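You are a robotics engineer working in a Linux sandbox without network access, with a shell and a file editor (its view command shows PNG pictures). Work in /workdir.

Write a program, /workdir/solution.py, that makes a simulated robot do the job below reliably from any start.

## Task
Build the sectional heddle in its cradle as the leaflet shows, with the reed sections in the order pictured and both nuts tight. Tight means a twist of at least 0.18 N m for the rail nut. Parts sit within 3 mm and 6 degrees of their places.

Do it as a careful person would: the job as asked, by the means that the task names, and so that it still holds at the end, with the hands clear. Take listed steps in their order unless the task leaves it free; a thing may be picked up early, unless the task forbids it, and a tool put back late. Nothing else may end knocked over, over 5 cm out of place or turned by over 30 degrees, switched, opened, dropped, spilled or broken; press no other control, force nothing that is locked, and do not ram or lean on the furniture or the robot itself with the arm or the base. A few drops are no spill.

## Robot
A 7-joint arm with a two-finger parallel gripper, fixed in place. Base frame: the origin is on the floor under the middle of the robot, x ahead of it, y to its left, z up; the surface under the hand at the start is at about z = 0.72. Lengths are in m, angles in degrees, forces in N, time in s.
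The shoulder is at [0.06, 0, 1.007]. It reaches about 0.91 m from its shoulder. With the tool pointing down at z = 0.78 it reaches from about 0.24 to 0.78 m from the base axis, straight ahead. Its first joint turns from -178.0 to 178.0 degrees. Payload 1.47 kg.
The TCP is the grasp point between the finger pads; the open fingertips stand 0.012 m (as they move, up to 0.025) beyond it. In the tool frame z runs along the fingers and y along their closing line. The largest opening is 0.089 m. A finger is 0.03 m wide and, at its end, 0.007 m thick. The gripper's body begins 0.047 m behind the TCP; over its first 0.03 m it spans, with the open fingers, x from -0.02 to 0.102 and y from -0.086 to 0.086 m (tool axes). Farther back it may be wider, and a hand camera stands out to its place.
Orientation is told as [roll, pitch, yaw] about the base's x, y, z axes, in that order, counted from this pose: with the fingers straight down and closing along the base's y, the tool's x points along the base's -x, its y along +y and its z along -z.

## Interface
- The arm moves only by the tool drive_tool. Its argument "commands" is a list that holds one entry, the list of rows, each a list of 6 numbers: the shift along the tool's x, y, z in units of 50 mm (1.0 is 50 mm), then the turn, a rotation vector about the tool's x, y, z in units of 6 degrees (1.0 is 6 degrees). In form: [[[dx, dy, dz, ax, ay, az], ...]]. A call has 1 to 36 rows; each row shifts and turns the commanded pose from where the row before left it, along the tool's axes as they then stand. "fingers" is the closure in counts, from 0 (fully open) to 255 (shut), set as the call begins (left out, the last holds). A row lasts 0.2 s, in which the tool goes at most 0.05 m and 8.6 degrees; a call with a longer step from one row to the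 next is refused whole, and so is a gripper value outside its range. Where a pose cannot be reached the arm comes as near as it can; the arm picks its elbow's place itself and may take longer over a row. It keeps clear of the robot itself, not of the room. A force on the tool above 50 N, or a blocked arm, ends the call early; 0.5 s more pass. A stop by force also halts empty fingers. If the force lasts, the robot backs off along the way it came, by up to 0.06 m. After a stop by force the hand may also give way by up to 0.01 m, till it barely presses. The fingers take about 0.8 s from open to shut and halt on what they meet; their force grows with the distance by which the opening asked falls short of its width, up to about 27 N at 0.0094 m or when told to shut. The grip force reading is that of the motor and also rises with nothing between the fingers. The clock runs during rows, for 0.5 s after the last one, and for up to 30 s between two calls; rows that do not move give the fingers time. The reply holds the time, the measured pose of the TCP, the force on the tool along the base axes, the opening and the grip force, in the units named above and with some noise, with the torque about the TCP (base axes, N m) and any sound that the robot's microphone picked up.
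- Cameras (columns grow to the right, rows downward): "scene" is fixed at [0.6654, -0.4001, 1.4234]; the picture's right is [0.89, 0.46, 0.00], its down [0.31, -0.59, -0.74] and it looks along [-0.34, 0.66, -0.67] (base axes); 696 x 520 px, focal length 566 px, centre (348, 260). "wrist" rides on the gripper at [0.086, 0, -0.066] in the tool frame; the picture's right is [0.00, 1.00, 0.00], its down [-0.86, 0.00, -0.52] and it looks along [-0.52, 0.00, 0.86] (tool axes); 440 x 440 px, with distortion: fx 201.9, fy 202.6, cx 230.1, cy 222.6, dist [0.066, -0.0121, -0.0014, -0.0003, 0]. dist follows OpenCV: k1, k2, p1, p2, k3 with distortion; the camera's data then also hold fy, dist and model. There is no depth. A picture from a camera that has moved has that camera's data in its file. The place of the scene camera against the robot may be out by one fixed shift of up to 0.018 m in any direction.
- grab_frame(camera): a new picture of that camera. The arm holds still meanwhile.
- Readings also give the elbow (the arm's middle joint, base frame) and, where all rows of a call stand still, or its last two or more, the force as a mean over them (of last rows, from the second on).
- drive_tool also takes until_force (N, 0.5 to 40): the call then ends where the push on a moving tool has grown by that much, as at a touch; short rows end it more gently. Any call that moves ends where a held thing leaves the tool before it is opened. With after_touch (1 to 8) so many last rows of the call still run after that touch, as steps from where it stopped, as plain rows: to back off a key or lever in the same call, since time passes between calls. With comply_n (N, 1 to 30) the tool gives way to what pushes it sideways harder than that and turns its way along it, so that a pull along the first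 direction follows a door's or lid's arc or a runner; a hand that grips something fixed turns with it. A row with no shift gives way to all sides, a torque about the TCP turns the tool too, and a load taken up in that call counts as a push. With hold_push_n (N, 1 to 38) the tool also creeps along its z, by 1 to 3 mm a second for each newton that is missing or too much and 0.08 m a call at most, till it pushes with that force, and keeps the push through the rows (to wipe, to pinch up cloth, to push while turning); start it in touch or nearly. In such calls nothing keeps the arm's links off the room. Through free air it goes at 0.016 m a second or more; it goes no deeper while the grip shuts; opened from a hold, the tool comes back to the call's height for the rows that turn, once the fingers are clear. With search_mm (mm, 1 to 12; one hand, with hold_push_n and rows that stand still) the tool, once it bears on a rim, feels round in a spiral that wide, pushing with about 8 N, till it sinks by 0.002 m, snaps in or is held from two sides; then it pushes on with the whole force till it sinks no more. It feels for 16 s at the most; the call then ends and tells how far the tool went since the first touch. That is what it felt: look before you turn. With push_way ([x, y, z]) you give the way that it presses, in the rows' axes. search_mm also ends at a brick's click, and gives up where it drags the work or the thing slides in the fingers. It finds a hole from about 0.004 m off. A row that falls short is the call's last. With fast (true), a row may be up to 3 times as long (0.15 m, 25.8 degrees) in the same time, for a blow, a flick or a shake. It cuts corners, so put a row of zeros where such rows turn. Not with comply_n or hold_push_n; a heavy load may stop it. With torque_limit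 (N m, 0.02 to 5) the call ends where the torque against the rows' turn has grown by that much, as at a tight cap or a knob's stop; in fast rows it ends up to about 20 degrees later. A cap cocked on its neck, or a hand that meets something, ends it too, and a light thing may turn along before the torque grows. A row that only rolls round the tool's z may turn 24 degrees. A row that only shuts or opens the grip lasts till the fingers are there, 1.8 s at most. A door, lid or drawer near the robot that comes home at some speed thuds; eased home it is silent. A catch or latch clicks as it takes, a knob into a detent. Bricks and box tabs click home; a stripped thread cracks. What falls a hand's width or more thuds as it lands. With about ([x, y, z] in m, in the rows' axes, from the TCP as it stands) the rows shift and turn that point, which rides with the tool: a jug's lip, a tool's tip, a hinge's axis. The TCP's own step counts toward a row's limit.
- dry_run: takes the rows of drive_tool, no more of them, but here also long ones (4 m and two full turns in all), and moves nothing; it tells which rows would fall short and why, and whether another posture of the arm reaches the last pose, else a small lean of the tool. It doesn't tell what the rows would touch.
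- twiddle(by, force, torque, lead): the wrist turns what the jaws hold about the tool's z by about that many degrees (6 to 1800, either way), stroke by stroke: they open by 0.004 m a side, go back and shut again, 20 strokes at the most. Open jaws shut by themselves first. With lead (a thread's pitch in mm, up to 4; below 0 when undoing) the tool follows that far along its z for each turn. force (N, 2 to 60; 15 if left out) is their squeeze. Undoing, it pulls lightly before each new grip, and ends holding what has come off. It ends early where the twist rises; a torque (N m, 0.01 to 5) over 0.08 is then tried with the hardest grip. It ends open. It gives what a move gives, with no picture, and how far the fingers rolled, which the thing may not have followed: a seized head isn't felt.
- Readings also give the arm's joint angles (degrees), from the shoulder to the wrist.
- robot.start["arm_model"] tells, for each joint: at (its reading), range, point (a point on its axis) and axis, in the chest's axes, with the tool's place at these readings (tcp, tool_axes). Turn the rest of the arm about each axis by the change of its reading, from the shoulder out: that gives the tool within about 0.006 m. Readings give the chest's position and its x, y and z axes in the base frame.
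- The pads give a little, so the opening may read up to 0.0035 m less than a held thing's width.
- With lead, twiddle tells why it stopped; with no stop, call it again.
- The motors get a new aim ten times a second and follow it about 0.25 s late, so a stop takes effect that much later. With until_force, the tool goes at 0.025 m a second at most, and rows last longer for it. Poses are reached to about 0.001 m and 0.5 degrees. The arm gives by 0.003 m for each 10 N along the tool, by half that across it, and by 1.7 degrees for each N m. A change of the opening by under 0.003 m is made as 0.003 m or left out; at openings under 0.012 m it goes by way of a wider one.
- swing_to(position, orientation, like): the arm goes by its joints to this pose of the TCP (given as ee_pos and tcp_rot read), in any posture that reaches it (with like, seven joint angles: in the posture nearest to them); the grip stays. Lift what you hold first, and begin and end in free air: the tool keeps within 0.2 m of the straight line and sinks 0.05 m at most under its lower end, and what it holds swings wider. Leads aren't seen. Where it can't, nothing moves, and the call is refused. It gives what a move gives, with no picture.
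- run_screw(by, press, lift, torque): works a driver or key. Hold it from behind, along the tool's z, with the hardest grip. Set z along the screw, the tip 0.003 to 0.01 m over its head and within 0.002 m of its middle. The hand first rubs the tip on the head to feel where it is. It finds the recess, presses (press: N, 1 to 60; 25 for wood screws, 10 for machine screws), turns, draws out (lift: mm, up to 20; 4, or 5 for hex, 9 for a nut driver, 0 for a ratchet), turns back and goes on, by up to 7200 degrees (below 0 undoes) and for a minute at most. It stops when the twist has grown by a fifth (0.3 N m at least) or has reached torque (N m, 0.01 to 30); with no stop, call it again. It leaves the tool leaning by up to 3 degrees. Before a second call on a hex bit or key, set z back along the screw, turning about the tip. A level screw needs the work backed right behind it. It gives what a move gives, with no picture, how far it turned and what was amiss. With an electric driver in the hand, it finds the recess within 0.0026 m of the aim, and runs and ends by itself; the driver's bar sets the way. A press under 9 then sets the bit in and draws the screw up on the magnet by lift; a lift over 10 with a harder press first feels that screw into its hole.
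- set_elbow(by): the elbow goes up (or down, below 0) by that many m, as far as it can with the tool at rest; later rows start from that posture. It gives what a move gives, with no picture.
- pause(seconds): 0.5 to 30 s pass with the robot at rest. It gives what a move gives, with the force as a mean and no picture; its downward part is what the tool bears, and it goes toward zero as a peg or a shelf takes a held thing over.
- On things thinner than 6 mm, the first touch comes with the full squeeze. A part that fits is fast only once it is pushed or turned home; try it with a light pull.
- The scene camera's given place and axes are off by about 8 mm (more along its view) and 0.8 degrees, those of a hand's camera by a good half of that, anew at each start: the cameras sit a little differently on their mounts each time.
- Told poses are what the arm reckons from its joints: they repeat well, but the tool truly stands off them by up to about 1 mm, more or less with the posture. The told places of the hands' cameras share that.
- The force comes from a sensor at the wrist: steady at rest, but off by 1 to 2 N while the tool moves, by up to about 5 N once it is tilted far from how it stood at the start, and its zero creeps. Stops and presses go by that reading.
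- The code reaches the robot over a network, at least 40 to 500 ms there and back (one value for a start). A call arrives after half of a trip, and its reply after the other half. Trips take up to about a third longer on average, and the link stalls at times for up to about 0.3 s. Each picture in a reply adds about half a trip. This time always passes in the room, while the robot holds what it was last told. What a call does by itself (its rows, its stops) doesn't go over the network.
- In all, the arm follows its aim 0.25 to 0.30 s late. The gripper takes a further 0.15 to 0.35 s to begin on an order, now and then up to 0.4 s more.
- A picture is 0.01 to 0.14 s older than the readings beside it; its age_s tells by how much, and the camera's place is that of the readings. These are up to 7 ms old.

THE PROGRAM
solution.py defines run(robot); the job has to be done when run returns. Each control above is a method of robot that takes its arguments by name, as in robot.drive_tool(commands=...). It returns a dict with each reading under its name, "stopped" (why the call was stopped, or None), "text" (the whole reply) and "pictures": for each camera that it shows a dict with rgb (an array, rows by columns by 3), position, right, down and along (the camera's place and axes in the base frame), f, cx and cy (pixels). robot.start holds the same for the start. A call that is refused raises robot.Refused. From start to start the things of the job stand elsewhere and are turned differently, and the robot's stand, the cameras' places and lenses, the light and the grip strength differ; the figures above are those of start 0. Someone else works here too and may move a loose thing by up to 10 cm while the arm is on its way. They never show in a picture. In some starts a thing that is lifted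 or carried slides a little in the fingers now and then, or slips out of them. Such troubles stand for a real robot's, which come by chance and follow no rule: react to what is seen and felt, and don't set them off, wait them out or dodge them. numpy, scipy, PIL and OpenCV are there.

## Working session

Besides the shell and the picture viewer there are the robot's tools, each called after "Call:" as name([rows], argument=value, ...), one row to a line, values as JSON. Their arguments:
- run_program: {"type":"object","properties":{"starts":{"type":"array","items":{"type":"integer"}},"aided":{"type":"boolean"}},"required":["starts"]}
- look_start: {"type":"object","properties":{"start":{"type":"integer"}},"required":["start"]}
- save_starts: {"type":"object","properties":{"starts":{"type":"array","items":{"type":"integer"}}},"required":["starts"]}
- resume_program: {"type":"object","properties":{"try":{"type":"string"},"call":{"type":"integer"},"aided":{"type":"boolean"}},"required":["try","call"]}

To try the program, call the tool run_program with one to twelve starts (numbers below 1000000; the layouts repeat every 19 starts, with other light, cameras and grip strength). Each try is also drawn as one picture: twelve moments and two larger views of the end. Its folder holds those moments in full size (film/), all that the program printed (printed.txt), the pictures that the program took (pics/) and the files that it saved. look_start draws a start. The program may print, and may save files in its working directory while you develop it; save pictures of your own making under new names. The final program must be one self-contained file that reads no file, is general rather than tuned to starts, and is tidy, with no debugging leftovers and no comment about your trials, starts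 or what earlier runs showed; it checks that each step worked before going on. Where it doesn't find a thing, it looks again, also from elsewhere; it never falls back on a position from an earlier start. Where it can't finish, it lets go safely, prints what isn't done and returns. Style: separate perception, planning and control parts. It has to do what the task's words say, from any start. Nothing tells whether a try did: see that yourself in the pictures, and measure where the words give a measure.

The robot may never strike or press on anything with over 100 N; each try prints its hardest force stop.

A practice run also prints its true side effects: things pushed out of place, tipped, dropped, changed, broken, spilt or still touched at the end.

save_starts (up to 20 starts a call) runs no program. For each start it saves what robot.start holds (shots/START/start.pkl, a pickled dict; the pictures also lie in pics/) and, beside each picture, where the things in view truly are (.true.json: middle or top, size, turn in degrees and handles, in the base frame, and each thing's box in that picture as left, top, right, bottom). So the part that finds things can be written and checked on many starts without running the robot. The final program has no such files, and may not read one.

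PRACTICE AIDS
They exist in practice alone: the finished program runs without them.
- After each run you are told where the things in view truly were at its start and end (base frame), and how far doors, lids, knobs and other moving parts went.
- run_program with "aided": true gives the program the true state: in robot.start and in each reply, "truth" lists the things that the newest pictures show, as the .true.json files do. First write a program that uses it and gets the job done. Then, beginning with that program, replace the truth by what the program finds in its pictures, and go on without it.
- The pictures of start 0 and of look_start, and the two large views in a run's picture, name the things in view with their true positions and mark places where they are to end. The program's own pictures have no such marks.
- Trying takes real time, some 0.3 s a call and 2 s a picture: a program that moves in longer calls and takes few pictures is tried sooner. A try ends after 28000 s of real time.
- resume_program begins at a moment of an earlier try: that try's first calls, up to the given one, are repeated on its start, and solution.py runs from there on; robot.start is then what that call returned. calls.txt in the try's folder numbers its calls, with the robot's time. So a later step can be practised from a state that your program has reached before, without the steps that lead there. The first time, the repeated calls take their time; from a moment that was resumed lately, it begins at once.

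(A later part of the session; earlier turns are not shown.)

```bash
cd /workdir && cat src/f_control.py src/g_job.py
```

```text
# ======================================================================================
# Control: the arm
# ======================================================================================

STROKE = 110 * DEG


class Setback(Exception):
    """A step did not work out and has to be tried afresh."""


class Arm:
    """Moves the hand in base coordinates and takes pictures."""

    def __init__(self, robot):
        self.robot, self.reply = robot, robot.start
        self.kinematics = Kinematics(robot.start)
        self.hand_camera, self.room_camera = Camera(True), Camera(False)
        self.aim, self.held_width = self.pose, None

    @property
    def pose(self):
        axes = Rotation.from_euler("xyz", self.reply["tcp_rot"], degrees=True).as_matrix()
        return frame(axes @ TOOL_DOWN[:3, :3], self.reply["ee_pos"])

    @property
    def gap(self):
        return float(np.clip(self.reply["finger_gap"], 0, FULL_OPENING))

    @property
    def holding(self):
        return self.held_width is not None and abs(self.gap - self.held_width) < 3.5 * MM

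    def drive(self, rows, **options):
        """One call. Tells whether it was stopped, and raises if that was not asked for or the load is gone."""
        try:
            self.reply = self.robot.drive_tool(commands=[np.round(rows, 6).tolist()], **options)
        except self.robot.Refused as refusal:
            raise Setback(f"a move was refused ({refusal})") from None
        stopped = self.reply["stopped"]
        if self.held_width and not self.holding:
            self.aim = self.pose
            raise Setback("the part is not in the fingers")
        if stopped and not {"until_force", "hold_push_n", "torque_limit"} & set(options):
            self.aim = self.pose
            raise Setback(f"the move ended early ({stopped})")
        if not options and norm(self.reply["wrist_force"]) > 15:
            self.aim = self.pose
            raise Setback("the hand presses on something")
        return bool(stopped)

    def follow(self, path, rest=0, **options):
        """Drives through the poses, one a row, then stands for some rows. Tells whether a touch ended it."""
        path = list(path)
        path += [path[-1] if path else self.aim] * rest
        while path:
            chunk, path = path[:36], path[36:]
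            touched = self.drive([untwist(inv(a) @ b) / spreads(50, 50, 50, 6, 6, 6)
                                  for a, b in zip([self.aim] + chunk, chunk)], **options)
            start, self.aim = self.aim, chunk[-1]
            if touched:
                way = unit(self.aim[:3, 3] - start[:3, 3])
                self.aim = shift(*(way * (way @ (self.pose - self.aim)[:3, 3]))) @ self.aim
            miss = untwist(inv(self.aim) @ self.pose)
            if norm(miss[:3]) > 6 * MM or norm(miss[3:]) > 2.5 * DEG:
                self.aim = self.pose
                if not options:
                    raise Setback("the arm falls short of its aim")
            if touched:
                return True
            path = [self.aim @ inv(chunk[-1]) @ pose for pose in path]
        return False

    def spin_to(self, target):
        """The turn about the vertical that leads to the target, the way round that the last joint allows."""
        spin = wrap(heading(target) - heading(self.aim))
        joints, now = self.kinematics.solve(target), np.array(self.reply["joint angles"]) * DEG
        if joints is not None and distance(self.aim, target) + abs(spin) * 0.1 > 0.03:
            expected = (joints - now) @ [1, 0, np.cos(now[1]), 0, 0, 0, -1]
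            spin += 2 * np.pi * np.round((expected - spin) / (2 * np.pi))
        return spin

    def move(self, target, step=0.01, rest=0):
        self.follow(line(self.aim, target, step, wrap(heading(target) - heading(self.aim))), rest)

    def rise(self, height, rest=0):
        self.move(shift(z=height) @ self.aim, 0.015, rest)

    def feel(self, targets, force, rest=0):
        """Slow straight moves that end at a touch. Tells whether they did."""
        path = []
        for start, end in zip([self.aim] + targets, targets):
            count = int(np.ceil(distance(start, end) / (5 * MM)))
            path += poses_along(start, end, wrap(heading(end) - heading(start)), np.arange(1, count + 1) / count)
        return self.follow(path, rest, until_force=force)

    def sink(self, depth, force, rest=0):
        return self.feel([shift(z=-depth) @ self.aim], force, rest)

    def open(self, gap):
        counts = np.interp(gap / MM, [0, 18.8, 29.6, 36.8, 54, 71.6, 88.8], [255, 200, 170, 150, 100, 50, 0])
        self.held_width = None
        self.follow([], 3, fingers=int(round(counts)))

    def close(self, width):
        self.held_width = width
        self.follow([], 5, fingers=255)

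    def twiddle(self, torque, pitch):
        """Turns a nut down its thread for a while, stroke by stroke."""
        self.held_width = None
        self.reply = self.robot.twiddle(by=1800, force=15, torque=torque, lead=pitch / MM)
        self.aim = self.pose

    def roll(self, angle, rows, **options):
        return self.follow([self.aim @ turn("z", angle * (k + 1) / rows) for k in range(rows)], **options)

    def wring(self, width, torque, rows):
        """One clockwise stroke with the hardest grip. Tells whether the torque was reached."""
        back = -(STROKE / 2 + self.reply["joint angles"][6] * DEG)
        self.roll(back, 1 + int(abs(back) / (20 * DEG)), rest=2)
        self.close(width)
        reached = self.roll(STROKE, rows, torque_limit=torque)
        self.open(width + 12 * MM)
        return reached

    def swing(self, target):
        """Rises, goes to a pose high over the table and arrives with the elbow up and the wrist bent down."""
        target = self.kinematics.drawn_in(shift(z=CRUISE_HEIGHT - target[2, 3]) @ target)
        joints = self.kinematics.solve(target)
        angles = Rotation.from_matrix(target[:3, :3] @ TOOL_DOWN[:3, :3].T).as_euler("xyz", degrees=True)
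        with contextlib.suppress(Setback):
            self.move(self.kinematics.drawn_in(shift(z=max(0, CRUISE_HEIGHT - self.aim[2, 3])) @ self.aim), 0.015)
        with contextlib.suppress(self.robot.Refused):
            if joints is not None:
                self.reply = self.robot.swing_to(position=target[:3, 3].tolist(), orientation=angles.tolist(),
                                                 like=(joints / DEG).tolist())
                self.aim = self.pose
        self.follow(line(self.aim, target, 0.03, self.spin_to(target)), 1)

    def raise_elbow(self):
        """The elbow wanders sideways over many moves; this puts it back on top."""
        if abs(self.reply["joint angles"][2]) > 30:
            print("   elbow", self.reply["joint angles"], self.reply["elbow"], self.reply["ee_pos"])  # DEV
            self.reply = self.robot.set_elbow(by=0.3)
            print("   elbow", self.reply["joint angles"], self.reply["elbow"], self.reply["ee_pos"], self.reply["time"])  # DEV

    def look(self):
        """A picture from the hand. The moves that follow are reckoned from the pose that it tells."""
        view = View(self.robot.grab_frame(camera="wrist")["pictures"]["wrist"], self.hand_camera, self.gap)
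        self.aim = view.tool
        return view

    def look_from_room(self):
        return View(self.robot.grab_frame(camera="scene")["pictures"]["scene"], self.room_camera, self.gap, self.pose)


# ======================================================================================
# Control: handling the parts
# ======================================================================================

HOVER, DRAG_FORCE = 3.5 * MM, 4
TIGHT_TORQUE, AMPLE_TORQUE, THREAD_PITCH = 0.18, 0.23, 1 * MM
NUDGES = [(0, 0, 0), (0, 0, 0), (1, 0, 0), (-1, 0, 0), (0, 1, 0), (0, -1, 0), (0, 0, 1), (0, 0, -1),
          (1, 1, 0), (-1, -1, 0), (1, -1, 0), (-1, 1, 0), (2, 0, 0), (-2, 0, 0)]


class Handler:
    """Picks parts up and fits them to their seats, by sight and by touch."""

    def __init__(self, arm, bench, planner):
        self.arm, self.bench, self.planner = arm, bench, planner
        self.hold = self.way_back = None

    def travel(self, target, rest=4):
        """Goes over all things to the target, or to a pose straight above it. A steeply tilted hand is set
        plumb before it turns, which keeps the wrist from flipping over."""
        arm, terrain = self.arm, self.planner.terrain()
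        cloud = hand_cloud(round(arm.gap + 1 * MM, 3))
        if self.hold:
            cloud = np.vstack([cloud, moved(self.hold.part.pose, self.hold.part.shape.cloud) + (0, 0, 5 * MM)])
        step = 0.025 if self.hold else 0.033
        turning = abs(arm.spin_to(target)) > 30 * DEG
        for stop in [plumb(pose) for pose in (arm.aim, target) if turning and slant(pose) > 25 * DEG] + [target]:
            arm.follow(terrain.route(arm.aim, stop, arm.spin_to(stop), cloud, step), rest * (stop is target))

    def tour(self, poses):
        """Takes a picture from each pose, or from as near to it as the arm gets."""
        views = []
        for pose in poses:
            self.travel(self.arm.kinematics.drawn_in(pose), rest=5)
            self.arm.raise_elbow()
            views.append(self.arm.look())
        return views

    def watch(self):
        view = self.arm.look()
        self.hold.update(view, self.bench.parts)
        return view

    def approach(self, part, grip):
        """Goes near the grip's pose on a part, and checks the part's place from there."""
        overlap = self.planner.terrain().overlap(moved(self.arm.aim, grip.cloud), 4 * MM)
        if overlap > 0:
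            self.arm.rise(overlap)
        self.arm.open(grip.opening)
        back = way_in(part.pose @ grip.tool)
        self.travel(shift(*back * 45 * MM) @ part.pose @ grip.tool)
        self.arm.raise_elbow()
        if not self.bench.confirm(part, [self.arm.look()], AT_KNOWN_HEIGHT):
            self.bench.parts.remove(part)
            raise Setback(f"the {part.name} is not where it was")
        near = shift(*back * 35 * MM) @ part.pose @ grip.tool
        self.arm.move(shift(z=max(0, self.arm.aim[2, 3] - near[2, 3] - 10 * MM)) @ near)
        return near

    def reach(self, part, grip):
        """Brings the open fingers round a part and closes them. A grip that fails is not tried again."""
        near, target = self.approach(part, grip), part.pose @ grip.tool
        try:
            if self.arm.feel([near, target], 6):
                if distance(self.arm.aim, target) > 2 * MM:
                    raise Setback(f"the fingers met something on the way to the {part.name}")
                self.arm.rise(1.5 * MM)
            self.arm.close(grip.width)
        except Setback:
            self.planner.failed_poses.append(target)
            self.bench.parts.remove(part)
            raise

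    def pick(self, part, grip):
        arm = self.arm
        self.reach(part, grip)
        cradle, socket = self.bench.shaped(CRADLE)[0], {REED: TENON, POST: PEG_HEIGHT}.get(part.shape, 0.0)
        home = Seat(part.name, part.shape, cradle, inv(cradle.pose) @ part.pose, socket * part.standing)
        self.way_back = Plan(part, grip, home, np.eye(4), np.eye(4))
        if home.guided and part.shape is POST:
            self.bench.parts.append(Part("peg", PEG, part.pose))
        view = arm.look()
        print("   closed", arm.gap, untwist(inv(part.pose @ grip.tool) @ view.tool) / U)  # DEV
        self.hold = Hold(part, grip, view.tool)
        self.hold.update(view, self.bench.parts)
        arm.rise(30 * MM, 3)
        self.watch()

    def aim(self, plan, offset, tolerance):
        """Looks and corrects till the held part is at this offset from its seat."""
        swivel = np.clip(tolerance / plan.part.shape.ends.max(), 0.15 * DEG, 0.6 * DEG)
        for gain in 1.0, 0.7, 0.7, 0.7, 0.7, None:
            view = self.watch()
            self.bench.confirm(plan.seat.base, [view], NEARLY_KNOWN)
            miss = untwist(inv(offset) @ plan.offset_at(view.tool))
            print("   miss", miss / U)  # DEV
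            miss[3:] *= np.abs(miss[3:]) > [0.7 * DEG, max(swivel, 0.4 * DEG), swivel]
            if gain is None or (norm(miss[:2]) < tolerance and abs(miss[2]) < 3 * tolerance and not miss[3:].any()):
                return
            place = plan.seat.pose @ offset
            self.arm.move(place @ inv(twist(gain * miss)) @ inv(place) @ view.tool, rest=2)

    def heights_left(self, plan):
        """How far the two ends of the held part are above its seat."""
        offset = plan.offset_at(self.watch().tool)
        print("   left", untwist(offset) / U, self.arm.reply["wrist_force"], self.arm.reply["ft_torque"])  # DEV
        return moved(offset, plan.part.shape.ends)[:, 2]

    def bring(self, plan):
        """Carries the held part to just over its seat. A long part keeps higher, as its ends may droop."""
        arm, height = self.arm, plan.seat.guided + 12 * MM + 0.09 * plan.part.shape.ends.max()
        self.travel(plan.tool_at(plan.aside @ shift(z=height)))
        reached = plan.offset_at(arm.aim)[2, 3]
        if reached > height + 20 * MM:
            self.aim(plan, plan.aside @ shift(z=reached), 1.5 * MM)
            arm.feel([plan.tool_at(plan.aside @ shift(z=height))], 5, rest=2)
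        self.bench.confirm(plan.seat.base, [self.watch()], AT_KNOWN_HEIGHT)
        arm.move(plan.tool_at(shift(z=height - 5 * MM)))
        arm.move(plan.tool_at(shift(z=plan.seat.guided + HOVER)), rest=2)

    def enter(self, plan):
        """Feels the held part past the rim of its seat. Where it lands on the rim, it tries a little aside."""
        guided = plan.seat.guided
        for x, y, swivel in np.array(NUDGES) * (1.8 * MM if plan.part.shape is REED else 1.1 * MM):
            self.aim(plan, upright(x, y, guided + HOVER, swivel / STUD_X), 0.6 * MM)
            self.arm.sink(HOVER + 8 * MM, 5, rest=1)
            left = self.heights_left(plan)
            if left.max() <= guided - 4 * MM:
                return left.max()
            self.arm.rise(guided + HOVER - left.min(), 2)
        raise Setback(f"the {plan.part.name} does not go in")

    def insert(self, plan):
        """Fits the held part and presses it home; a nut goes as far as its thread. Tells the height left.

        A slide along a reed is hard to see, so one that is well in and goes no further is taken to be home."""
        self.bring(plan)
        left = self.enter(plan)
        for force in 6, 12, 20:
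            self.arm.sink(left + 5 * MM, force)
            left = self.heights_left(plan).max()
            if plan.part.shape is NUT:
                return left
            if left < (9 * MM if plan.part.shape is REED and force > 6 else 2 * MM):
                return 0.0
        raise Setback(f"the {plan.part.name} does not go home")

    def set_down(self, plan):
        """Lowers the held part on a spot that does not guide it. Tells the height left."""
        self.travel(shift(z=25 * MM) @ plan.tool_at())
        self.watch()
        self.arm.move(shift(z=max(20 * MM, self.arm.aim[2, 3] - plan.tool_at()[2, 3])) @ plan.tool_at())
        self.arm.feel([shift(z=-5 * MM) @ plan.tool_at()], 4)
        self.arm.rise(1 * MM)
        return 0.0

    def place(self, plan):
        left = self.insert(plan) if plan.seat.guided else self.set_down(plan)
        plan.part.pose, plan.part.held = shift(z=left) @ plan.seat.pose, False
        self.hold = None

    def drag(self, drag):
        """Presses lightly on a part and takes it along. It has to be found anew afterwards."""
        arm, part = self.arm, drag.part
        near = self.approach(part, drag)
        arm.feel([near, shift(z=-6 * MM) @ part.pose @ drag.tool], DRAG_FORCE)
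        self.bench.parts.remove(part)
        arm.follow(line(arm.aim, shift(*drag.way) @ arm.aim, 2.5 * MM), hold_push_n=DRAG_FORCE, push_way=(-arm.aim[2, :3]).tolist())
        arm.aim = arm.pose
        arm.rise(40 * MM)

    def withdraw(self, part, grip):
        """Lets go, backs off and checks that the part has stayed."""
        self.bench.parts.remove(part)
        self.arm.open(grip.opening)
        for rise in 45 * MM, 30 * MM:
            self.arm.rise(rise, 3)
            if self.bench.shows(part, [self.arm.look()]):
                return self.bench.parts.append(part)
        raise Setback(f"the {part.name} did not stay in place")

    def wring_tight(self, grip):
        """Tells whether the nut is felt to be tight. Weak fingers slip short of the ample torque, but each
        further slow stroke still adds to the margin."""
        if not any(self.arm.wring(grip.width, TIGHT_TORQUE, 14) for _ in range(10)):
            return False
        for _ in range(10):
            if self.arm.wring(grip.width, AMPLE_TORQUE, 36):
                break
        return True

    def screw(self, nut, seat, grip):
        """Turns the nut between the fingers down till it is tight."""
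        arm = self.arm
        for _ in range(6):
            arm.twiddle(AMPLE_TORQUE, THREAD_PITCH)
            print("   twiddle", arm.reply["fingers rolled"], arm.reply["strokes"])  # DEV
            nut.pose = seat.pose @ shift(z=1.5 * MM)
            if not self.bench.confirm(nut, [arm.look()], ON_THREAD):
                raise Setback("the nut is not on its stud")
            print("   nut at", untwist(inv(seat.pose) @ nut.pose) / U, untwist(inv(seat.pose) @ arm.aim @ inv(grip.tool)) / U)  # DEV
            height = max(0.0, (inv(seat.pose) @ nut.pose)[2, 3])
            nut.pose = seat.pose @ shift(z=height)
            place = upright(*nut.pose[:3, 3], heading(arm.aim) - heading(grip.tool))
            arm.move(shift(z=1.5 * MM) @ place @ grip.tool, rest=2)
            if height < 1.5 * MM and self.wring_tight(grip):
                nut.pose, nut.tight = seat.pose, True
                return
        raise Setback("the nut does not get tight")

    def let_go(self):
        """Puts a part that is still held back where it came from, or else lowers it, and frees the hand."""
        arm = self.arm
        for put_away in lambda: self.place(self.way_back), lambda: arm.sink(0.2, 5):
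            if self.hold and arm.holding:
                with contextlib.suppress(Setback):
                    put_away()
        if self.hold:
            self.bench.parts.remove(self.hold.part)
        self.hold = None
        with contextlib.suppress(Setback):
            arm.open(min(max(arm.gap, arm.held_width or 0) + 12 * MM * bool(arm.held_width), FULL_OPENING))
            arm.rise(max(0.0, self.bench.origin[2, 3] + 0.19 - arm.aim[2, 3]))


# ======================================================================================
# The job
# ======================================================================================

SURVEYS, STEPS = 14, 50


class Builder:
    def __init__(self, robot):
        self.arm = Arm(robot)
        self.bench = self.planner = self.handler = None

    def find_cradle(self):
        """Spots the cradle from the room's camera, or else from the hand at several bearings."""
        arm = self.arm
        cradle = spot_cradle(View(arm.robot.start["pictures"]["scene"], arm.room_camera, arm.gap, arm.pose))
        for pose in lookout_poses():
            if cradle is None:
                arm.swing(pose)
                cradle = next((x for x in map(spot_cradle, (arm.look_from_room(), arm.look())) if x is not None), None)
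        if cradle is None:
            raise Setback("the cradle is not in sight")
        self.bench = Bench(cradle)
        self.planner = Planner(arm.kinematics, self.bench)
        self.handler = Handler(arm, self.bench, self.planner)

    def survey(self, variant):
        """Looks the table over, from other places for each variant, and takes stock."""
        if not self.bench or not self.bench.shaped(CRADLE):
            self.find_cradle()
        poses = survey_poses(self.bench.origin, variant)
        self.arm.swing(poses[0])
        self.bench.take_stock(self.handler.tour(poses))
        print("survey", len(REC.log), untwist(self.arm.hand_camera.error) / U)  # DEV
        print([(part.name, *(untwist(inv(self.bench.origin) @ part.pose) / U)[[0, 1, 2]].round().astype(int).tolist(), round(float(getattr(part, "share", 0)), 2), *np.round(part.tint if part.shape is REED else []).astype(int).tolist()) for part in self.bench.parts])  # DEV
        if self.bench.missing():
            raise Setback("not found: " + ", ".join(self.bench.missing()))

    def carry_out(self, plan):
        print("   grip", plan.part.name, round(heading(inv(self.bench.origin) @ plan.part.pose @ plan.grip.tool) / DEG), round(heading(plan.turned @ plan.grip.tool) / DEG), round(plan.grip.tilt / DEG), plan.grip.tool[:3, 3] / MM, "to", untwist(inv(self.bench.origin) @ plan.seat.pose) / U)  # DEV
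        self.handler.pick(plan.part, plan.grip)
        self.handler.place(plan)
        if plan.seat.guided and plan.grip in STRAIGHT_NUT_GRIPS:
            self.handler.screw(plan.part, plan.seat, plan.grip)
        self.handler.withdraw(plan.part, plan.grip)

    def stage_nuts(self):
        """Moves nuts that could not be gripped straight at the end to where they can."""
        for nut in self.bench.loose("nut"):
            plan = self.planner.awkward(nut) and self.planner.relocation(nut, self.arm.aim)
            if plan:
                print("relocating", len(REC.log), plan.seat.on_base[:2, 3])  # DEV
                self.carry_out(plan)

    def fill(self, seat):
        """Takes one step toward filling the seat. A part that has fallen is seen to before its twin."""
        self.stage_nuts()
        print(seat.name, self.arm.reply["time"], len(REC.log))  # DEV
        for part in sorted(self.bench.loose(seat.name), key=lambda part: (part.standing, distance(part.pose, seat.pose))):
            print("fallen", untwist(inv(self.bench.origin) @ part.pose) / U) if not part.standing else None  # DEV
            step = self.planner.next_step(part, seat, self.arm.aim)
            if isinstance(step, Drag):
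                print("drag", step.way @ self.bench.origin[:3, :3] / MM)  # DEV
                self.handler.drag(step)
                raise Setback(f"the {part.name} had to be dragged clear")
            if step:
                return self.carry_out(step)
        raise Setback(f"no way was found to bring the {seat.name} to its place")

    def tighten(self, nut, seat):
        """Finishes a nut that is on its stud already."""
        grip = next(self.planner.usable(STRAIGHT_NUT_GRIPS, nut.pose, self.planner.terrain(nut)), [None])[0]
        if not grip:
            raise Setback("no way was found to grip the nut on its stud")
        self.handler.reach(nut, grip)
        self.handler.screw(nut, seat, grip)
        self.handler.withdraw(nut, grip)

    def undone(self):
        """The empty seats in the leaflet's order, then those with a slack nut; each with what sits there."""
        pairs = [(seat, self.bench.occupant(seat)) for seat in self.bench.seats()]
        return ([(seat, part) for seat, part in pairs if not part]
                + [(seat, part) for seat, part in pairs if part and part.shape is NUT and not part.tight])

    def inspect(self):
        """The names of the heddle's parts that a last look does not bear out."""
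        views = self.handler.tour(inspection_poses(self.bench.origin))
        self.arm.rise(80 * MM)
        return [seat.name for seat in self.bench.seats() if not self.bench.bears_out(seat, views)]

    def build(self):
        """Works through the seats step by step. The table is surveyed at first and after each setback."""
        surveys, informed = 0, False
        for _ in range(STEPS):
            try:
                if not informed:
                    surveys += 1
                    self.survey(surveys - 1)
                    informed = True
                if not self.undone():
                    doubts = ", ".join(self.inspect())
                    print(f"Fitted, but not borne out at the end: {doubts}." if doubts else "The heddle is built and tight.")
                    return
                seat, part = self.undone()[0]
                self.tighten(part, seat) if part else self.fill(seat)
            except Setback as setback:
                print(f"Setback: {setback}.")
                print(len(REC.log))  # DEV
                informed = False
                if self.handler:
                    self.handler.let_go()
                if surveys == SURVEYS:
                    break
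        names = [seat.name for seat, _ in self.undone()] if self.bench and self.bench.seats() else ["everything"]
        print("Not done:", ", ".join(names) or "the last check")


def run(robot):
    Builder(robot).build()
```

```bash
cd /workdir && cat src/d_scene.py
```

```text
# ======================================================================================
# Perception: finding and following the things on the table
# ======================================================================================

TABLE_HEIGHT = 0.72
ON_TABLE = spreads(3, 3, 0.7, 0.1, 0.1, 3)
AT_KNOWN_HEIGHT = spreads(3, 3, 0.05, 0.05, 0.05, 3)
NEARLY_KNOWN = spreads(1, 1, 0.02, 0.02, 0.02, 0.4)
IN_FINGERS = spreads(0.3, 1, 0.05, 0.8, 0.15, 0.15)
ON_THREAD = spreads(1, 1, 3, 0.3, 0.3, 0.1)
SEATED = spreads(1, 1, 0.3, 1, 0.5, 0.5)
BORNE_OUT, SURE = 0.42, 0.65
STOCK = {CRADLE: ("cradle", 1), STUDDED_RAIL: ("studded rail", 1), GROOVED_RAIL: ("grooved rail", 1),
         REED: ("reed", 8), RACK: ("rack", 2), POST: ("post", 2), NUT: ("nut", 2)}
LEAFLET_ORDER = ("blue", "white", "yellow", "yellow", "white", "blue")
SPARE = "red reed"
REED_NAMES = ("blue reed", "white reed", "yellow reed", SPARE)
TINTS = {**dict(zip(REED_NAMES, [(6, -48), (3, 13), (9, 70), (74, 55)])),
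         "post": (29, 48), "nut": (14, 70), "studded rail": (14, 43), "grooved rail": (13, 48)}
U = spreads(1, 1, 1, 1, 1, 1)  # DEV


def colours_at(views, points, parts=(), own=None):
    """The Lab colours of these points (base frame) in all views that show them."""
    colours = [np.zeros((0, 3))]
    for view in views:
        pixels = view.project(points)
        colours.append(sample(view.lab, pixels[None])[0][view.inside(pixels) & ~view.hidden(points, parts, own)])
    return np.vstack(colours)


def tint_of(part, views, parts):
    """None if too little is in sight. Glare washes a reed out, so its most vivid spots count."""
    spots = part.shape.core(80)
    if part.shape is REED:
        xs, ys = np.linspace(-16, 16, 7) * MM, span(REED_THICKNESS / 2)
        spots = (block(xs, ys, np.array([19.5, 90, 95]) * MM) + block(xs, [0], [REED_HEIGHT])
                 + block(span(REED_WIDTH / 2), [0], np.array([89, 92, 95]) * MM))
    found = tints(colours_at(views, moved(part.pose, spots), [part] * (part.shape is REED) + parts, part))
    if len(found) < 6:
        return None
    vividness = norm(found - TINTS["white reed"], axis=1)
    return np.median(found[vividness >= np.quantile(vividness, 0.6 * (part.shape is REED))], axis=0)


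def attitudes_of(shape):
    """The ways in which a part may lie, up to a flip. A rail is only ever carried along the cradle."""
    if shape in (STUDDED_RAIL, GROOVED_RAIL):
        return [frame(axes) for axes in Rotation.from_euler("ZYX", block(
            np.arange(-30, 31, 1.5), np.arange(-7.5, 8, 1.5), np.arange(-105, 106, 7.5)), degrees=True).as_matrix()]
    spins = [turn("y", np.pi / 2) @ turn("z", k * 18 * DEG) for k in range(1 if shape.is_round else 10)]
    return [way @ spin for way in dome(15 * DEG if shape is NUT else 6 * DEG) for spin in spins]


def put_down(shape, pose, table, axis):
    """The nearest pose in which the part rests on the table with this axis of its own plumb."""
    local = inv(table) @ pose
    up = local[:3, axis] * np.sign(local[2, axis])
    righted = twist(np.r_[0, 0, 0, unit(np.cross(up, (0, 0, 1))) * np.arccos(min(up[2], 1))]) @ frame(local[:3, :3])
    across = moved(local, shape.middle) - moved(righted, shape.middle)
    return table @ shift(*across[:2], -moved(righted, shape.cloud)[:, 2].min()) @ righted


def rested(part, table, tolerance=3 * MM):
    """The pose of a part that was found in free attitude: turned about its own axis, as far as that changes
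    nothing, so that it lies on its +x or -y side, and flat on the table where it nearly is."""
    pose, shape = part.pose, part.shape
    if shape is POST and pose[2, 2] < 0:
        pose = pose @ shape.flip
    if shape.is_round:
        pose = pose @ turn("z", np.arctan2(-pose[2, 1], -pose[2, 0]))
    elif shape in (REED, STUDDED_RAIL) and pose[2, 0] > pose[2, 1]:
        pose = pose @ turn("z", np.pi)
    flat = put_down(shape, pose, table, np.abs(pose[2, :3]).argmax())
    if norm(moved(flat, shape.cloud) - moved(pose, shape.cloud), axis=1).max() < tolerance:
        return flat
    return shift(z=max(0, -moved(inv(table) @ pose, shape.cloud)[:, 2].min())) @ pose


def looks_like_cradle(pose, views):
    """The cradle is a slate-blue strip with wood on both sides."""
    xs = np.linspace(-0.12, 0.12, 25)
    strips = [colours_at(views, moved(pose, np.c_[xs, y + 0 * xs, 0 * xs]))[:, 2] for y in (0, 0.047, -0.047)]
    if min(map(len, strips)) < 4:
        return False
    middle, left, right = map(np.median, strips)
    return middle < 10 and min(left, right) > middle + 8


def facing_robot(pose):
    """The pose or its half turn, whichever has its y axis away from the robot."""
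    return pose if pose[:2, 1] @ pose[:2, 3] > 0 else pose @ turn("z", np.pi)


def spot_cradle(view):
    """The cradle's rough pose, or None."""
    table = TableMap([view], shift(0.2, 0, TABLE_HEIGHT), (0.65, 0.85), cell=3 * MM)
    for pose in table.search(CRADLE, count=25):
        if looks_like_cradle(pose, [view]):
            return facing_robot(pose)
    return None


def overlaps(part, other):
    if part.shape is other.shape and norm(part.centre - other.centre) < 7 * MM:
        return True
    top = moved(inv(other.pose) @ part.pose, part.shape.points[part.shape.telling])
    return any((solid.clearance(top) < 0.9 * MM).mean() > 0.05 for solid in other.shape.solids)


def clearances(part, other, points):
    """How far these points of a part keep from another part."""
    points = moved(inv(other.pose) @ part.pose, points)
    return np.min([solid.clearance(points) for solid in other.shape.solids], axis=0)


def pierces(part, other):
    """Whether a part reaches into another by more than errors explain; a reed's tenon may be in a slot."""
    points = part.shape.cloud[part.shape.cloud[:, 2] >= TENON * (part.shape is REED)]
    return (clearances(part, other, points) < -2.5 * MM).mean() > 0.06


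def seats_in(cradle, rail=None, top_rail=None):
    """The heddle's seats in the leaflet's order. Where a rail is not yet in place, its seat stands in for it."""
    bottom = Seat("studded rail", STUDDED_RAIL, cradle, shift(z=CRADLE_FLOOR), CRADLE_WALL)
    rail, height = rail or bottom, STUDDED_HEIGHT + POST_HEIGHT
    reeds = [Seat(f"{colour} reed", REED, rail, shift(x, 0, STUDDED_HEIGHT - TENON), TENON)
             for colour, x in zip(LEAFLET_ORDER, POCKET_XS)]
    posts = [Seat("post", POST, rail, shift(x, 0, STUDDED_HEIGHT), STUD_TOP - STUDDED_HEIGHT) for x in span(STUD_X)]
    top = Seat("grooved rail", GROOVED_RAIL, rail, shift(z=height), STUD_TOP - height)
    nuts = [Seat("nut", NUT, top_rail or top, shift(x, 0, GROOVED_HEIGHT), top.guided - GROOVED_HEIGHT)
            for x in span(STUD_X)]
    return [bottom, *reeds[::-1], *posts, top, *nuts]


class Bench:
    """What is known of the things on the table."""

    def __init__(self, origin):
        self.origin, self.parts = origin, []

    def shaped(self, shape):
        return [part for part in self.parts if part.shape is shape]

    def others(self, part):
        return [other for other in self.parts if other is not part]

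    def occupant(self, seat):
        return next((part for part in self.parts if seat.takes(part)), None)

    def seats(self):
        bases = self.shaped(CRADLE)
        for shape in STUDDED_RAIL, GROOVED_RAIL:
            if bases:
                rail = self.occupant(next(seat for seat in seats_in(*bases) if seat.shape is shape))
                if rail and rail.pose[:3, 0] @ self.origin[:3, 0] < 0:
                    rail.pose = rail.pose @ turn("z", np.pi)
                bases.append(rail)
        return seats_in(*bases) if bases else []

    def loose(self, name=None):
        """The things, or those of this name, that are not part of the heddle yet."""
        fitted = [self.occupant(seat) for seat in self.seats()]
        return [part for part in self.parts if part not in fitted and part.shape in STOCK and name in (None, part.name)]

    def missing(self):
        """The names of the things that the job needs and that were not found."""
        needed = ["cradle", "leaflet", "rack", "rack"] + [seat.name for seat in seats_in(None)]
        return list((collections.Counter(needed) - collections.Counter(part.name for part in self.parts)).elements())

    def slots(self):
        return [Seat("reed", REED, rack, shift(0, y, SLOT_FLOOR), TENON) for rack in self.shaped(RACK) for y in SLOT_YS]

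    def tint_for(self, name):
        """The tint that such a part has in this light, judged by the rails, posts and nuts found so far."""
        casts = [part.tint - TINTS[part.name] for part in self.parts if part.name in TINTS and part.shape is not REED]
        return TINTS[name] + np.median(casts or [np.zeros(2)], axis=0)

    def admit(self, trials, views, least=BORNE_OUT):
        """Adds those of the trial parts that the views truly show, the surest first."""
        for share, part in sorted(((support(part, views, self.parts), part) for part in trials), key=lambda x: -x[0]):
            if share < least or not self.lacks(part.shape):
                break
            part.tint = tint_of(part, views, self.parts)
            if part.tint is None or any(overlaps(part, other) for other in self.parts):
                continue
            doubtful = share < SURE and part.name in (*REED_NAMES, "post", "nut")
            if not doubtful or likeness(part.tint, self.tint_for(part.name)) > 0.1:
                part.share = share  # DEV
                self.parts.append(part)
        self.name_reeds()

    def possible(self, trials):
        return [part for part in trials if not any(pierces(part, other) for other in self.parts)]

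    def upright_trials(self, shape, poses, views):
        """Parts fitted to the views from the proposed poses; a nut may also be upside down."""
        trials = [Part(STOCK[shape][0], shape, pose) for pose in poses]
        trials += [Part("nut", NUT, pose @ NUT.flip) for pose in poses if shape is NUT]
        trials = [part for part in trials if not any(overlaps(part, other) for other in self.parts)]
        for part in trials:
            fit({part: ON_TABLE}, views, self.parts, reaches=(2.5, 1.5, 1))
            if not part.standing:
                part.pose = rested(part, self.origin)
        return trials

    def name_reeds(self):
        """The kit has two reeds of each colour, which settles the doubtful ones."""
        reeds, names = self.shaped(REED), 2 * REED_NAMES
        misfits = [norm(reed.tint - TINTS[name]) ** 2 for reed in reeds for name in names]
        for i, k in zip(*linear_sum_assignment(np.reshape(misfits, (len(reeds), len(names))))):
            reeds[i].name = names[k]

    def lacks(self, shape):
        return len(self.shaped(shape)) < STOCK[shape][1]

    def search(self, shapes, views):
        """Looks all over the table for upright parts of these shapes. Small ones must show clearly."""
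        table = TableMap(views, self.origin, (0.58, 0.32))
        for shape in filter(self.lacks, shapes):
            poses = table.search(shape, SLOT_FLOOR * (shape is REED), 4 + 2 * STOCK[shape][1] + 8 * shape.is_round)
            least = SURE if shape in (REED, POST, NUT) else BORNE_OUT
            self.admit(self.possible(self.upright_trials(shape, poses, views)), views, least)
        self.refine(views)

    def search_fallen(self, views):
        """Looks for the parts that are still lacking, in any attitude."""
        shapes = {seat.name: seat.shape for seat in seats_in(None) if seat.name in self.missing()}
        space = shapes and SpaceMap(views, self.origin, self.parts)
        for name, shape in shapes.items():
            poses = space.search(shape, self.tint_for(name), attitudes_of(shape))
            trials = [Part(name, shape, pose) for pose in poses]
            trials += [Part(name, shape, pose @ shape.flip) for pose in poses if shape in (REED, NUT, GROOVED_RAIL)]
            for part in trials:
                shake(part, views, self.parts)
                propped = any(clearances(part, other, shape.cloud).min() < 2.5 * MM for other in self.parts)
                part.pose = rested(part, self.origin, 3 * MM if propped else 6 * MM)
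                fit({part: AT_KNOWN_HEIGHT}, views, self.parts, reaches=(2, 1.5, 1))
            self.admit(self.possible(trials), views)

    def take_stock(self, views):
        """Drops the things that are no longer where they were, and finds those that are lacking. Loose rails
        are always found anew, since a shift along their length hardly shows; a spare reed that does not show
        is still kept clear of."""
        matches = match_features(views)
        if not self.parts:
            calibrate(views[0].camera, matches)
        gone = [part for part in self.loose()
                if part.shape in (STUDDED_RAIL, GROOVED_RAIL) or not self.confirm(part, views, AT_KNOWN_HEIGHT)]
        self.parts = [part for part in self.parts if part not in gone]
        self.search([CRADLE], views)
        for cradle in self.shaped(CRADLE):
            self.origin = cradle.pose = facing_robot(cradle.pose)
        for seat in self.seats():
            if self.lacks(seat.shape) and not self.occupant(seat) and seat.base in self.parts:
                heights = np.arange(0, seat.guided, 2 * MM) if seat.shape is NUT else [0.0]
                self.admit(self.upright_trials(seat.shape, [seat.pose @ shift(z=z) for z in heights], views), views)
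        self.search([STUDDED_RAIL, GROOVED_RAIL], views)
        if not self.shaped(LEAFLET):
            self.place_leaflet(triangulate(matches))
        self.search([REED, RACK, POST, NUT], views)
        self.admit(self.upright_trials(REED, [slot.pose for slot in self.slots()], views), views)
        if self.shaped(CRADLE):
            self.search_fallen(views)
        self.parts += [part for part in gone if part.name == SPARE][:2 - len(self.loose(SPARE))]

    def refine(self, views):
        """While the cradle is empty and no part has fallen, all things and the hand's camera are fitted together."""
        if not any(map(self.occupant, self.seats())) and all(part.standing for part in self.parts):
            leeway = {part: ON_TABLE for part in self.loose()}
            fit({**leeway, views[0].camera: CAMERA_LEEWAY / 3}, views, self.parts)

    def place_leaflet(self, points):
        """The leaflet leans behind the cradle; its print tells how far behind."""
        for part in self.parts:
            local = moved(inv(part.pose), points)
            points = points[np.min([solid.clearance(local) for solid in part.shape.solids], axis=0) > 10 * MM]
        x, y, z = moved(inv(self.origin), points).T
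        feet = (y - z * np.tan(LEAFLET_LEAN))[(np.abs(x) < 0.3) & (z > 15 * MM)]
        feet = feet[(feet > 0.06) & (feet < 0.3)]
        if len(feet) > 4:
            foot = feet[(np.abs(feet[:, None] - feet) < 4 * MM).sum(1).argmax()]
            foot = np.median(feet[np.abs(feet - foot) < 5 * MM])
            print("leaflet", foot, (np.abs(feet - foot) < 5 * MM).sum(), len(feet))  # DEV
            self.parts.append(Part("leaflet", LEAFLET, self.origin @ shift(y=foot)))

    def match(self, part, views, leeway, least=BORNE_OUT):
        """The part's pose as the views show it, or None if it is not about where it is thought to be."""
        pose, others = None, self.others(part)
        for reaches in (3, 2, 1.5, 1, 1, 0.8), (7, 5, 3.5, 2.5, 1.5, 1, 1, 0.8):
            trial = Part(part.name, part.shape, part.pose)
            fit({trial: leeway}, views, others, reaches)
            share = support(trial, views, others)
            print("   confirm" if leeway is not SEATED else "   shows", part.name, round(share, 2), untwist(inv(part.pose) @ trial.pose) / U, "wide" * (reaches[0] > 3)) if share or reaches[0] == 3 else None  # DEV
            if share >= least:
                pose, least = trial.pose, share + 0.15
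            if share >= SURE:
                break
        return pose

    def shows(self, part, views):
        return self.match(part, views, SEATED) is not None

    def bears_out(self, seat, views):
        """Whether a seat of the finished heddle holds its part. A reed there shows few edges, but its colour."""
        part = self.occupant(seat)
        if seat.shape is not REED:
            return self.shows(part, views)
        tint = tint_of(part, views, self.parts)
        return (tint is not None and min(REED_NAMES, key=lambda name: norm(tint - TINTS[name])) == seat.name
                and self.match(part, views, SEATED, BORNE_OUT / 2) is not None)

    def confirm(self, part, views, leeway):
        """Tells whether the part is about where it is thought to be. If so, updates it and all that it carries."""
        pose = self.match(part, views, leeway)
        if pose is not None:
            correction, carried = pose @ inv(part.pose), [part]
            for seat in self.seats():
                if seat.base in carried and self.occupant(seat):
                    carried.append(self.occupant(seat))
            for thing in carried:
                thing.pose = correction @ thing.pose
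        return pose is not None


class Hold:
    """Follows a held part, which can slide and swivel between the pads.

    A grid of slides (swivel times lever, tool x, tool z) is scored in each picture. Near the last
    slide the scores add up over the pictures, so that edges of the background lose out; a slide elsewhere
    is believed only if it fits much better."""

    STEP = 0.75 * MM

    def __init__(self, part, grip, tool):
        offset = untwist(inv(tool) @ part.pose @ grip.tool) * (1, 0, 1, 0, 1, 0)
        self.part, self.grip, self.gripped = part, grip, twist(offset) @ inv(grip.tool)
        part.pose, part.held = self.gripped, True
        self.lever = np.clip(norm(moved(self.gripped, part.shape.points) - grip.pads, axis=1).max(), 30 * MM, 100 * MM)
        self.slides = np.moveaxis(np.mgrid[-20:21, -14:15, -4:25], 0, -1) * self.STEP
        self.belief, self.evidence, self.counted = self.around(np.zeros(3)), 1.0, np.eye(4)

    def around(self, slide):
        doubt = (((self.slides - slide) / (1 * MM, 1 * MM, 0.1 * MM)) ** 2).sum(-1)
        return np.where(doubt < 7, -0.015 * doubt, -np.inf)

    def best(self, scores):
        return self.slides[np.unravel_index(scores.argmax(), scores.shape)]

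    def pose_after(self, swivel, x, z):
        pads = shift(*self.grip.pads)
        return shift(x, 0, z) @ pads @ turn("y", swivel / self.lever) @ inv(pads) @ self.gripped

    def scores(self, view, parts):
        """How well each slide of the grid puts the part's outline on the picture's edges."""
        outline = Outline(self.part, view, parts)
        if outline.weights.sum() < 10:
            return np.zeros(self.belief.shape)
        in_plane = outline.slopes()[0][:, :3] @ self.part.pose[[0, 2], :3].T
        weights = outline.weights * np.minimum(norm(in_plane, axis=1) * MM, 1) ** 2
        chosen = draw_by(weights, 100)
        normals, to_camera = outline.drawn()[1][chosen], inv(view.pose) @ view.tool
        shifts = self.slides[0, ..., 1:].reshape(-1, 1, 2) @ to_camera[:3, [0, 2]].T
        scores = []
        for swivel in self.slides[:, 0, 0, 0]:
            points = moved(to_camera @ self.pose_after(swivel, 0, 0), outline.points[chosen])
            scores.append(view.edge_match(view.pixels((points + shifts).astype(np.float32)), normals).mean(1))
        self.evidence = max(self.evidence, weights.sum())
        return np.reshape(scores, self.belief.shape) * weights.sum() / self.evidence

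    def update(self, view, parts):
        scores = self.scores(view, parts)
        ways = (self.slides - self.best(self.belief)) / MM
        rivals = scores - 0.07 - norm(ways * (0.012, 0.02, 0.004), axis=-1)
        gain = rivals.max() - scores[np.isfinite(self.belief)].max()  # DEV
        if rivals.max() > scores[np.isfinite(self.belief)].max():
            self.belief = self.around(self.best(rivals)) + scores
        elif distance(view.tool, self.counted) > 10 * MM:
            self.belief, self.counted = self.belief + scores, view.tool
        self.part.pose = self.pose_after(*self.best(self.belief))
        fit({self.part: IN_FINGERS}, [view], parts, reaches=(3, 1.5, 1, 0.8))
        print("   hold", self.best(self.belief) / MM, "SLID" if gain > 0 else "", np.round([gain, scores.ravel()[self.belief.argmax()], support(self.part, [view], parts)], 2), untwist(inv(self.pose_after(*self.best(self.belief))) @ self.part.pose) / U)  # DEV
```

```bash
cd /workdir && cat dev/t_tip.py; echo ------; cat dev/t_plan.py; echo ------; cat dev/build.py; echo -----; cat dev/x_one.py dev/x_res.py dev/x_seed.py dev/x_rec.py dev/x_drop.py; cat dev/ed.py
```

```text
from lib import *
from t_plan import bench_of
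for st in range(19):
    kin=Kinematics(pickle.load(open(f'/workdir/shots/{st}/start.pkl','rb')));out=[]
    for v,z,ang in (43,12.5,-71),(60,12,-55),(-45,13,97),(-10,22,99),(20,22,-80):
        b=bench_of(st);o=b.origin;p=b.shaped(STUDDED_RAIL)[0]
        p.pose=o@shift(0,v*MM,z*MM)@turn('x',ang*DEG);p.pose=rested(p,o)
        pl=Planner(kin,b);t=pl.tipping(p)
        if not t: out.append('none/%d'%len(list(pl.usable(fallen_grips_for(p.shape),p.pose,pl.terrain(p)))));continue
        T=[x@t.grip.tool for x in (t.poses[0],t.poses[-1])]
        out.append('z%d t%d %d>%d j6 %d>%d'%(moved(t.grip.tool,t.grip.pads)[2]/MM,t.grip.tilt/DEG,*[slant(x)/DEG for x in T],*[kin.solve(x)[5]/DEG for x in T]))
    print(st,' | '.join(out),flush=True)
------
from lib import *
def bench_of(st):
    T=truth(st); g=lambda n:[t for t in T if t['name']==n]
    P=lambda t:upright(*t['centre'][:2],.72,t['yaw']*DEG)
    ps=g('end post');c=facing_robot(upright(*np.mean([p['centre'][:2] for p in ps],0),.72,ps[0]['yaw']*DEG))@shift(y=-.03) if len(ps)==2 else facing_robot(P(g('heddle cradle')[0])); b=Bench(c)
    b.parts=[Part('cradle',CRADLE,c),Part('leaflet',LEAFLET,c@shift(y=.143))]
    b.parts+=[Part('studded rail',STUDDED_RAIL,P(t)) for t in g('studded rail')]+[Part('grooved rail',GROOVED_RAIL,P(t)) for t in g('grooved rail')]
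    b.parts+=[Part('nut',NUT,P(t)) for t in g('rail nut')]
    for s,cols in((-1,'yellow red blue white'),(1,'blue yellow red white')):
        b.parts+=[Part('rack',RACK,c@shift(s*.265,-.0224)),Part('post',POST,c@shift(s*.37,.03))]
        b.parts+=[Part(k+' reed',REED,c@shift(s*.265,-.0224+y,.003)) for k,y in zip(cols.split(),SLOT_YS)]
    return b
if __name__=='__main__':
  for st in map(int,sys.argv[1:] or range(19)):
    b=bench_of(st);k=Kinematics(pickle.load(open(f'/workdir/shots/{st}/start.pkl','rb')));pl=Planner(k,b);hand=hand_pose(b.origin@shift(z=.2))
    out=[];t=time.time()
    def do(plan,tag):
        global hand
        if plan.part.shape is POST: b.parts.append(Part('peg',PEG,plan.part.pose))
        out.append('%s%s/%d/%d'%(tag,'' if not plan.grip.tilt else '*%d'%round(plan.grip.tilt/DEG),round(heading(inv(b.origin)@plan.part.pose@plan.grip.tool)/DEG/15)*15%360,round(heading(plan.turned@plan.grip.tool)/DEG)%360))
        plan.part.pose=plan.seat.pose@plan.turned;hand=plan.part.pose@plan.grip.tool
    for i in range(12):
        seat=b.seats()[i]
        for nut in b.loose('nut'):
            plan=pl.awkward(nut) and pl.relocation(nut,hand)
            if plan: do(plan,'MOVE%s->%s'%((moved(inv(b.origin),nut.pose[:3,3])[:2]*1000).round(),plan.seat.on_base[:2,3]*1000))
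        for part in sorted(b.loose(seat.name),key=lambda p:distance(p.pose,seat.pose)):
            plan=pl.fitting(part,seat,hand)
            if plan: do(plan,seat.name[0]); break
        else: out.append('FAIL '+seat.name+str(len(b.loose(seat.name))))
    print(st,round(time.time()-t),' '.join(out),flush=True)
------
import sys,glob
src=''.join(open(f).read() for f in sorted(glob.glob('/workdir/src/*.py')))
if not sys.argv[1:]: src=''.join(l for l in src.splitlines(True) if not l.rstrip().endswith('# DEV'))
src=src.rstrip()+'\n'
for extra in sys.argv[1:]:
    src+='\n\n'+open(f'/workdir/dev/x_{extra}.py').read()
compile(src,'s','exec')
open('/workdir/solution.py','w').write(src)
print(len(src.splitlines()),'lines')
-----
_undone=Builder.undone
def _u(self):
    u=_undone(self)
    if not hasattr(self,'n0'): self.n0=len(u)
    return [] if len(u)<self.n0 and all(p.standing for p in self.bench.loose()) else u
Builder.undone=_u
Builder.inspect=lambda self:[]
_MODEL={'at': [75.61, 0.76, 1.64, 106.72, -0.03, 72.56, -102.82], 'range': [[-175.0, 175.0], [-116.0, 118.0], [-175.0, 175.0], [-3.0, 181.0], [-175.0, 175.0], [-95.0, 178.0], [-175.0, 175.0]], 'point': [[0.06, 0.0, 0.0], [0.06, 0.0, 0.0], [0.061, 0.0038, 0.293], [0.0725, 0.055, 0.2923], [0.1498, 0.3963, 0.2634], [0.1498, 0.3963, 0.2634], [0.1665, 0.4704, 0.1663]], 'axis': [[0.0, 0.0, 1.0], [-0.9686, 0.2485, 0.0], [0.0033, 0.0128, 0.9999], [-0.9754, 0.2207, 0.0004], [0.2104, 0.9304, -0.3003], [-0.9754, 0.2205, -0.0002], [0.0, -0.0006, -1.0]], 'slides': [False, False, False, False, False, False, False], 'tcp': [0.1665, 0.4703, 0.0165], 'tool_axes': [[-1.0, -0.0015, 0.0], [-0.0015, 1.0, -0.0006], [0.0, -0.0006, -1.0]]}
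_run0=run
class _Res:
    def __init__(s,robot):
        s._r=robot;s.Refused=robot.Refused
        s.start=dict(robot.pause(seconds=0.5));s.start['arm_model']=_MODEL;s.start['pictures']=robot.grab_frame(camera='scene')['pictures']
    def __getattr__(s,n): return getattr(s._r,n)
def run(robot): _run0(_Res(robot))
_search=Bench.search
def _s(self,shapes,views):
    first=not self.parts
    _search(self,shapes,views)
    if first and self.shaped(CRADLE):
        c=self.shaped(CRADLE)[0];c.pose=facing_robot(c.pose);self.origin=c.pose
        T=[t for n,k,r in REC.log if isinstance(r,dict) for t in r.get('truth',[])]
        for i in range(12):
            s=self.seats()[i];m=moved(s.pose,s.shape.middle)
            if any(s.name in t['name'] and norm(np.array(t['centre'])-m)<.004 for t in T):
                p=Part(s.name,s.shape,s.pose);p.tint=np.array(TINTS[s.name],float);p.tight=True;self.parts.append(p);print('seeded',s.name)
Bench.search=_s
import pickle as _pk, time as _time, traceback as _tb
np.set_printoptions(precision=2,suppress=True,linewidth=220)
CALLS=1300
class _Rec:
    def __init__(s,robot):
        s._r=robot; s.start=robot.start; s.Refused=robot.Refused; s.log=[('start',{},robot.start)]
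    def __getattr__(s,name):
        f=getattr(s._r,name)
        def call(**k):
            if len(s.log)>CALLS: raise RuntimeError('call cap')
            try: r=f(**k)
            except s.Refused as e:
                s.log.append((name,k,str(e))); print('   REFUSED',name,e); raise
            s.log.append((name,k,r))
            if r.get('stopped'): print('   [%d] %s stopped: %s F=%s'%(len(s.log)-1,name,r['stopped'],r.get('wrist_force')))
            return r
        return call
_run=run
def run(robot):
    rec=_Rec(robot); globals()['REC']=rec
    t=_time.process_time()
    import io,contextlib
    out=io.StringIO()
    try:
        with contextlib.redirect_stdout(out): _run(rec)
    except Exception: print(_tb.format_exc()[-600:]); out.write(_tb.format_exc())
    open('out.txt','w').write(out.getvalue())
    print(' | '.join(l[:90] for l in out.getvalue().splitlines() if l.startswith(('Setback','The hed','Not done','Fitted'))))
    print('cpu',_time.process_time()-t,'calls',len(rec.log))
    _pk.dump(rec.log,open('log.pkl','wb'))
import pickle as _pk2
def run(robot):
    rng=np.random.default_rng(int(abs(sum(robot.start['ee_pos']))*1e4))
    b=Builder(robot);b.find_cradle();b.survey(0);h=b.handler;arm=b.arm;cases=[]
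    def drop(seat):
        for part in sorted(b.bench.loose(seat.name),key=lambda p:distance(p.pose,seat.pose)):
            plan=b.planner.fitting(part,seat,arm.aim)
            if plan: break
        else: return
        try:
            h.pick(part,plan.grip)
            target=plan.tool_at(plan.aside@shift(z=seat.guided+14*MM))
            cloud=np.vstack([hand_cloud(round(arm.gap+MM,3)),moved(part.pose,part.shape.cloud)+(0,0,5*MM)])
            path=b.planner.terrain().route(arm.aim,target,arm.spin_to(target),cloud,.025)
            k=int(rng.uniform(.05,.8)*len(path));arm.follow(path[:k]);arm.held_width=None
            at=path[min(k+2,len(path)-1)]@part.pose
            arm.follow(path[k:k+5],2,fingers=int(np.interp(plan.grip.width/MM+5,[0,18.8,29.6,36.8],[255,200,170,150])))
        except Setback: at=arm.aim@part.pose if part.held else part.pose
        b.bench.parts.remove(part);h.hold=None;arm.held_width=None;arm.rise(max(0,.92-arm.aim[2,3]))
        arm.open(.06)
        a=len(REC.log);h.tour(survey_poses(b.bench.origin,len(cases)+1))
        cases.append(dict(name=part.name,at=at,first=a,last=len(REC.log),error=arm.hand_camera.error,origin=b.bench.origin,parts=[(p.name,p.pose,p.tint) for p in b.bench.parts]))
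        _pk2.dump(cases,open('cases.pkl','wb'))
    if RAIL_ONLY: return drop(b.bench.seats()[0])
    b.fill(b.bench.seats()[0])
    chosen=set(rng.choice(6,3,replace=False)+1)
    for i in range(1,11):
        seat=b.bench.seats()[i]
        if i in chosen or i in(7,10) or (i==9 and rng.random()<.5): drop(seat)
        elif i<7:
            try: b.fill(seat)
            except Setback: h.let_go()
def sub(f,a,b,n=1):
    f='/workdir/src/'+{'a':'a_head','b':'b_models','c':'c_vision','d':'d_scene','e':'e_plan','f':'f_control','g':'g_job'}[f]+'.py'
    s=open(f).read(); assert s.count(a)>=1,(f,a); open(f,'w').write(s.replace(a,b) if n==0 else s.replace(a,b,n))
def between(f,a,b,new):
    f='/workdir/src/'+{'a':'a_head','b':'b_models','c':'c_vision','d':'d_scene','e':'e_plan','f':'f_control','g':'g_job'}[f]+'.py'
    s=open(f).read(); i=s.index(a); j=s.index(b,i) if b else len(s); open(f,'w').write(s[:i]+new+s[j:])
```

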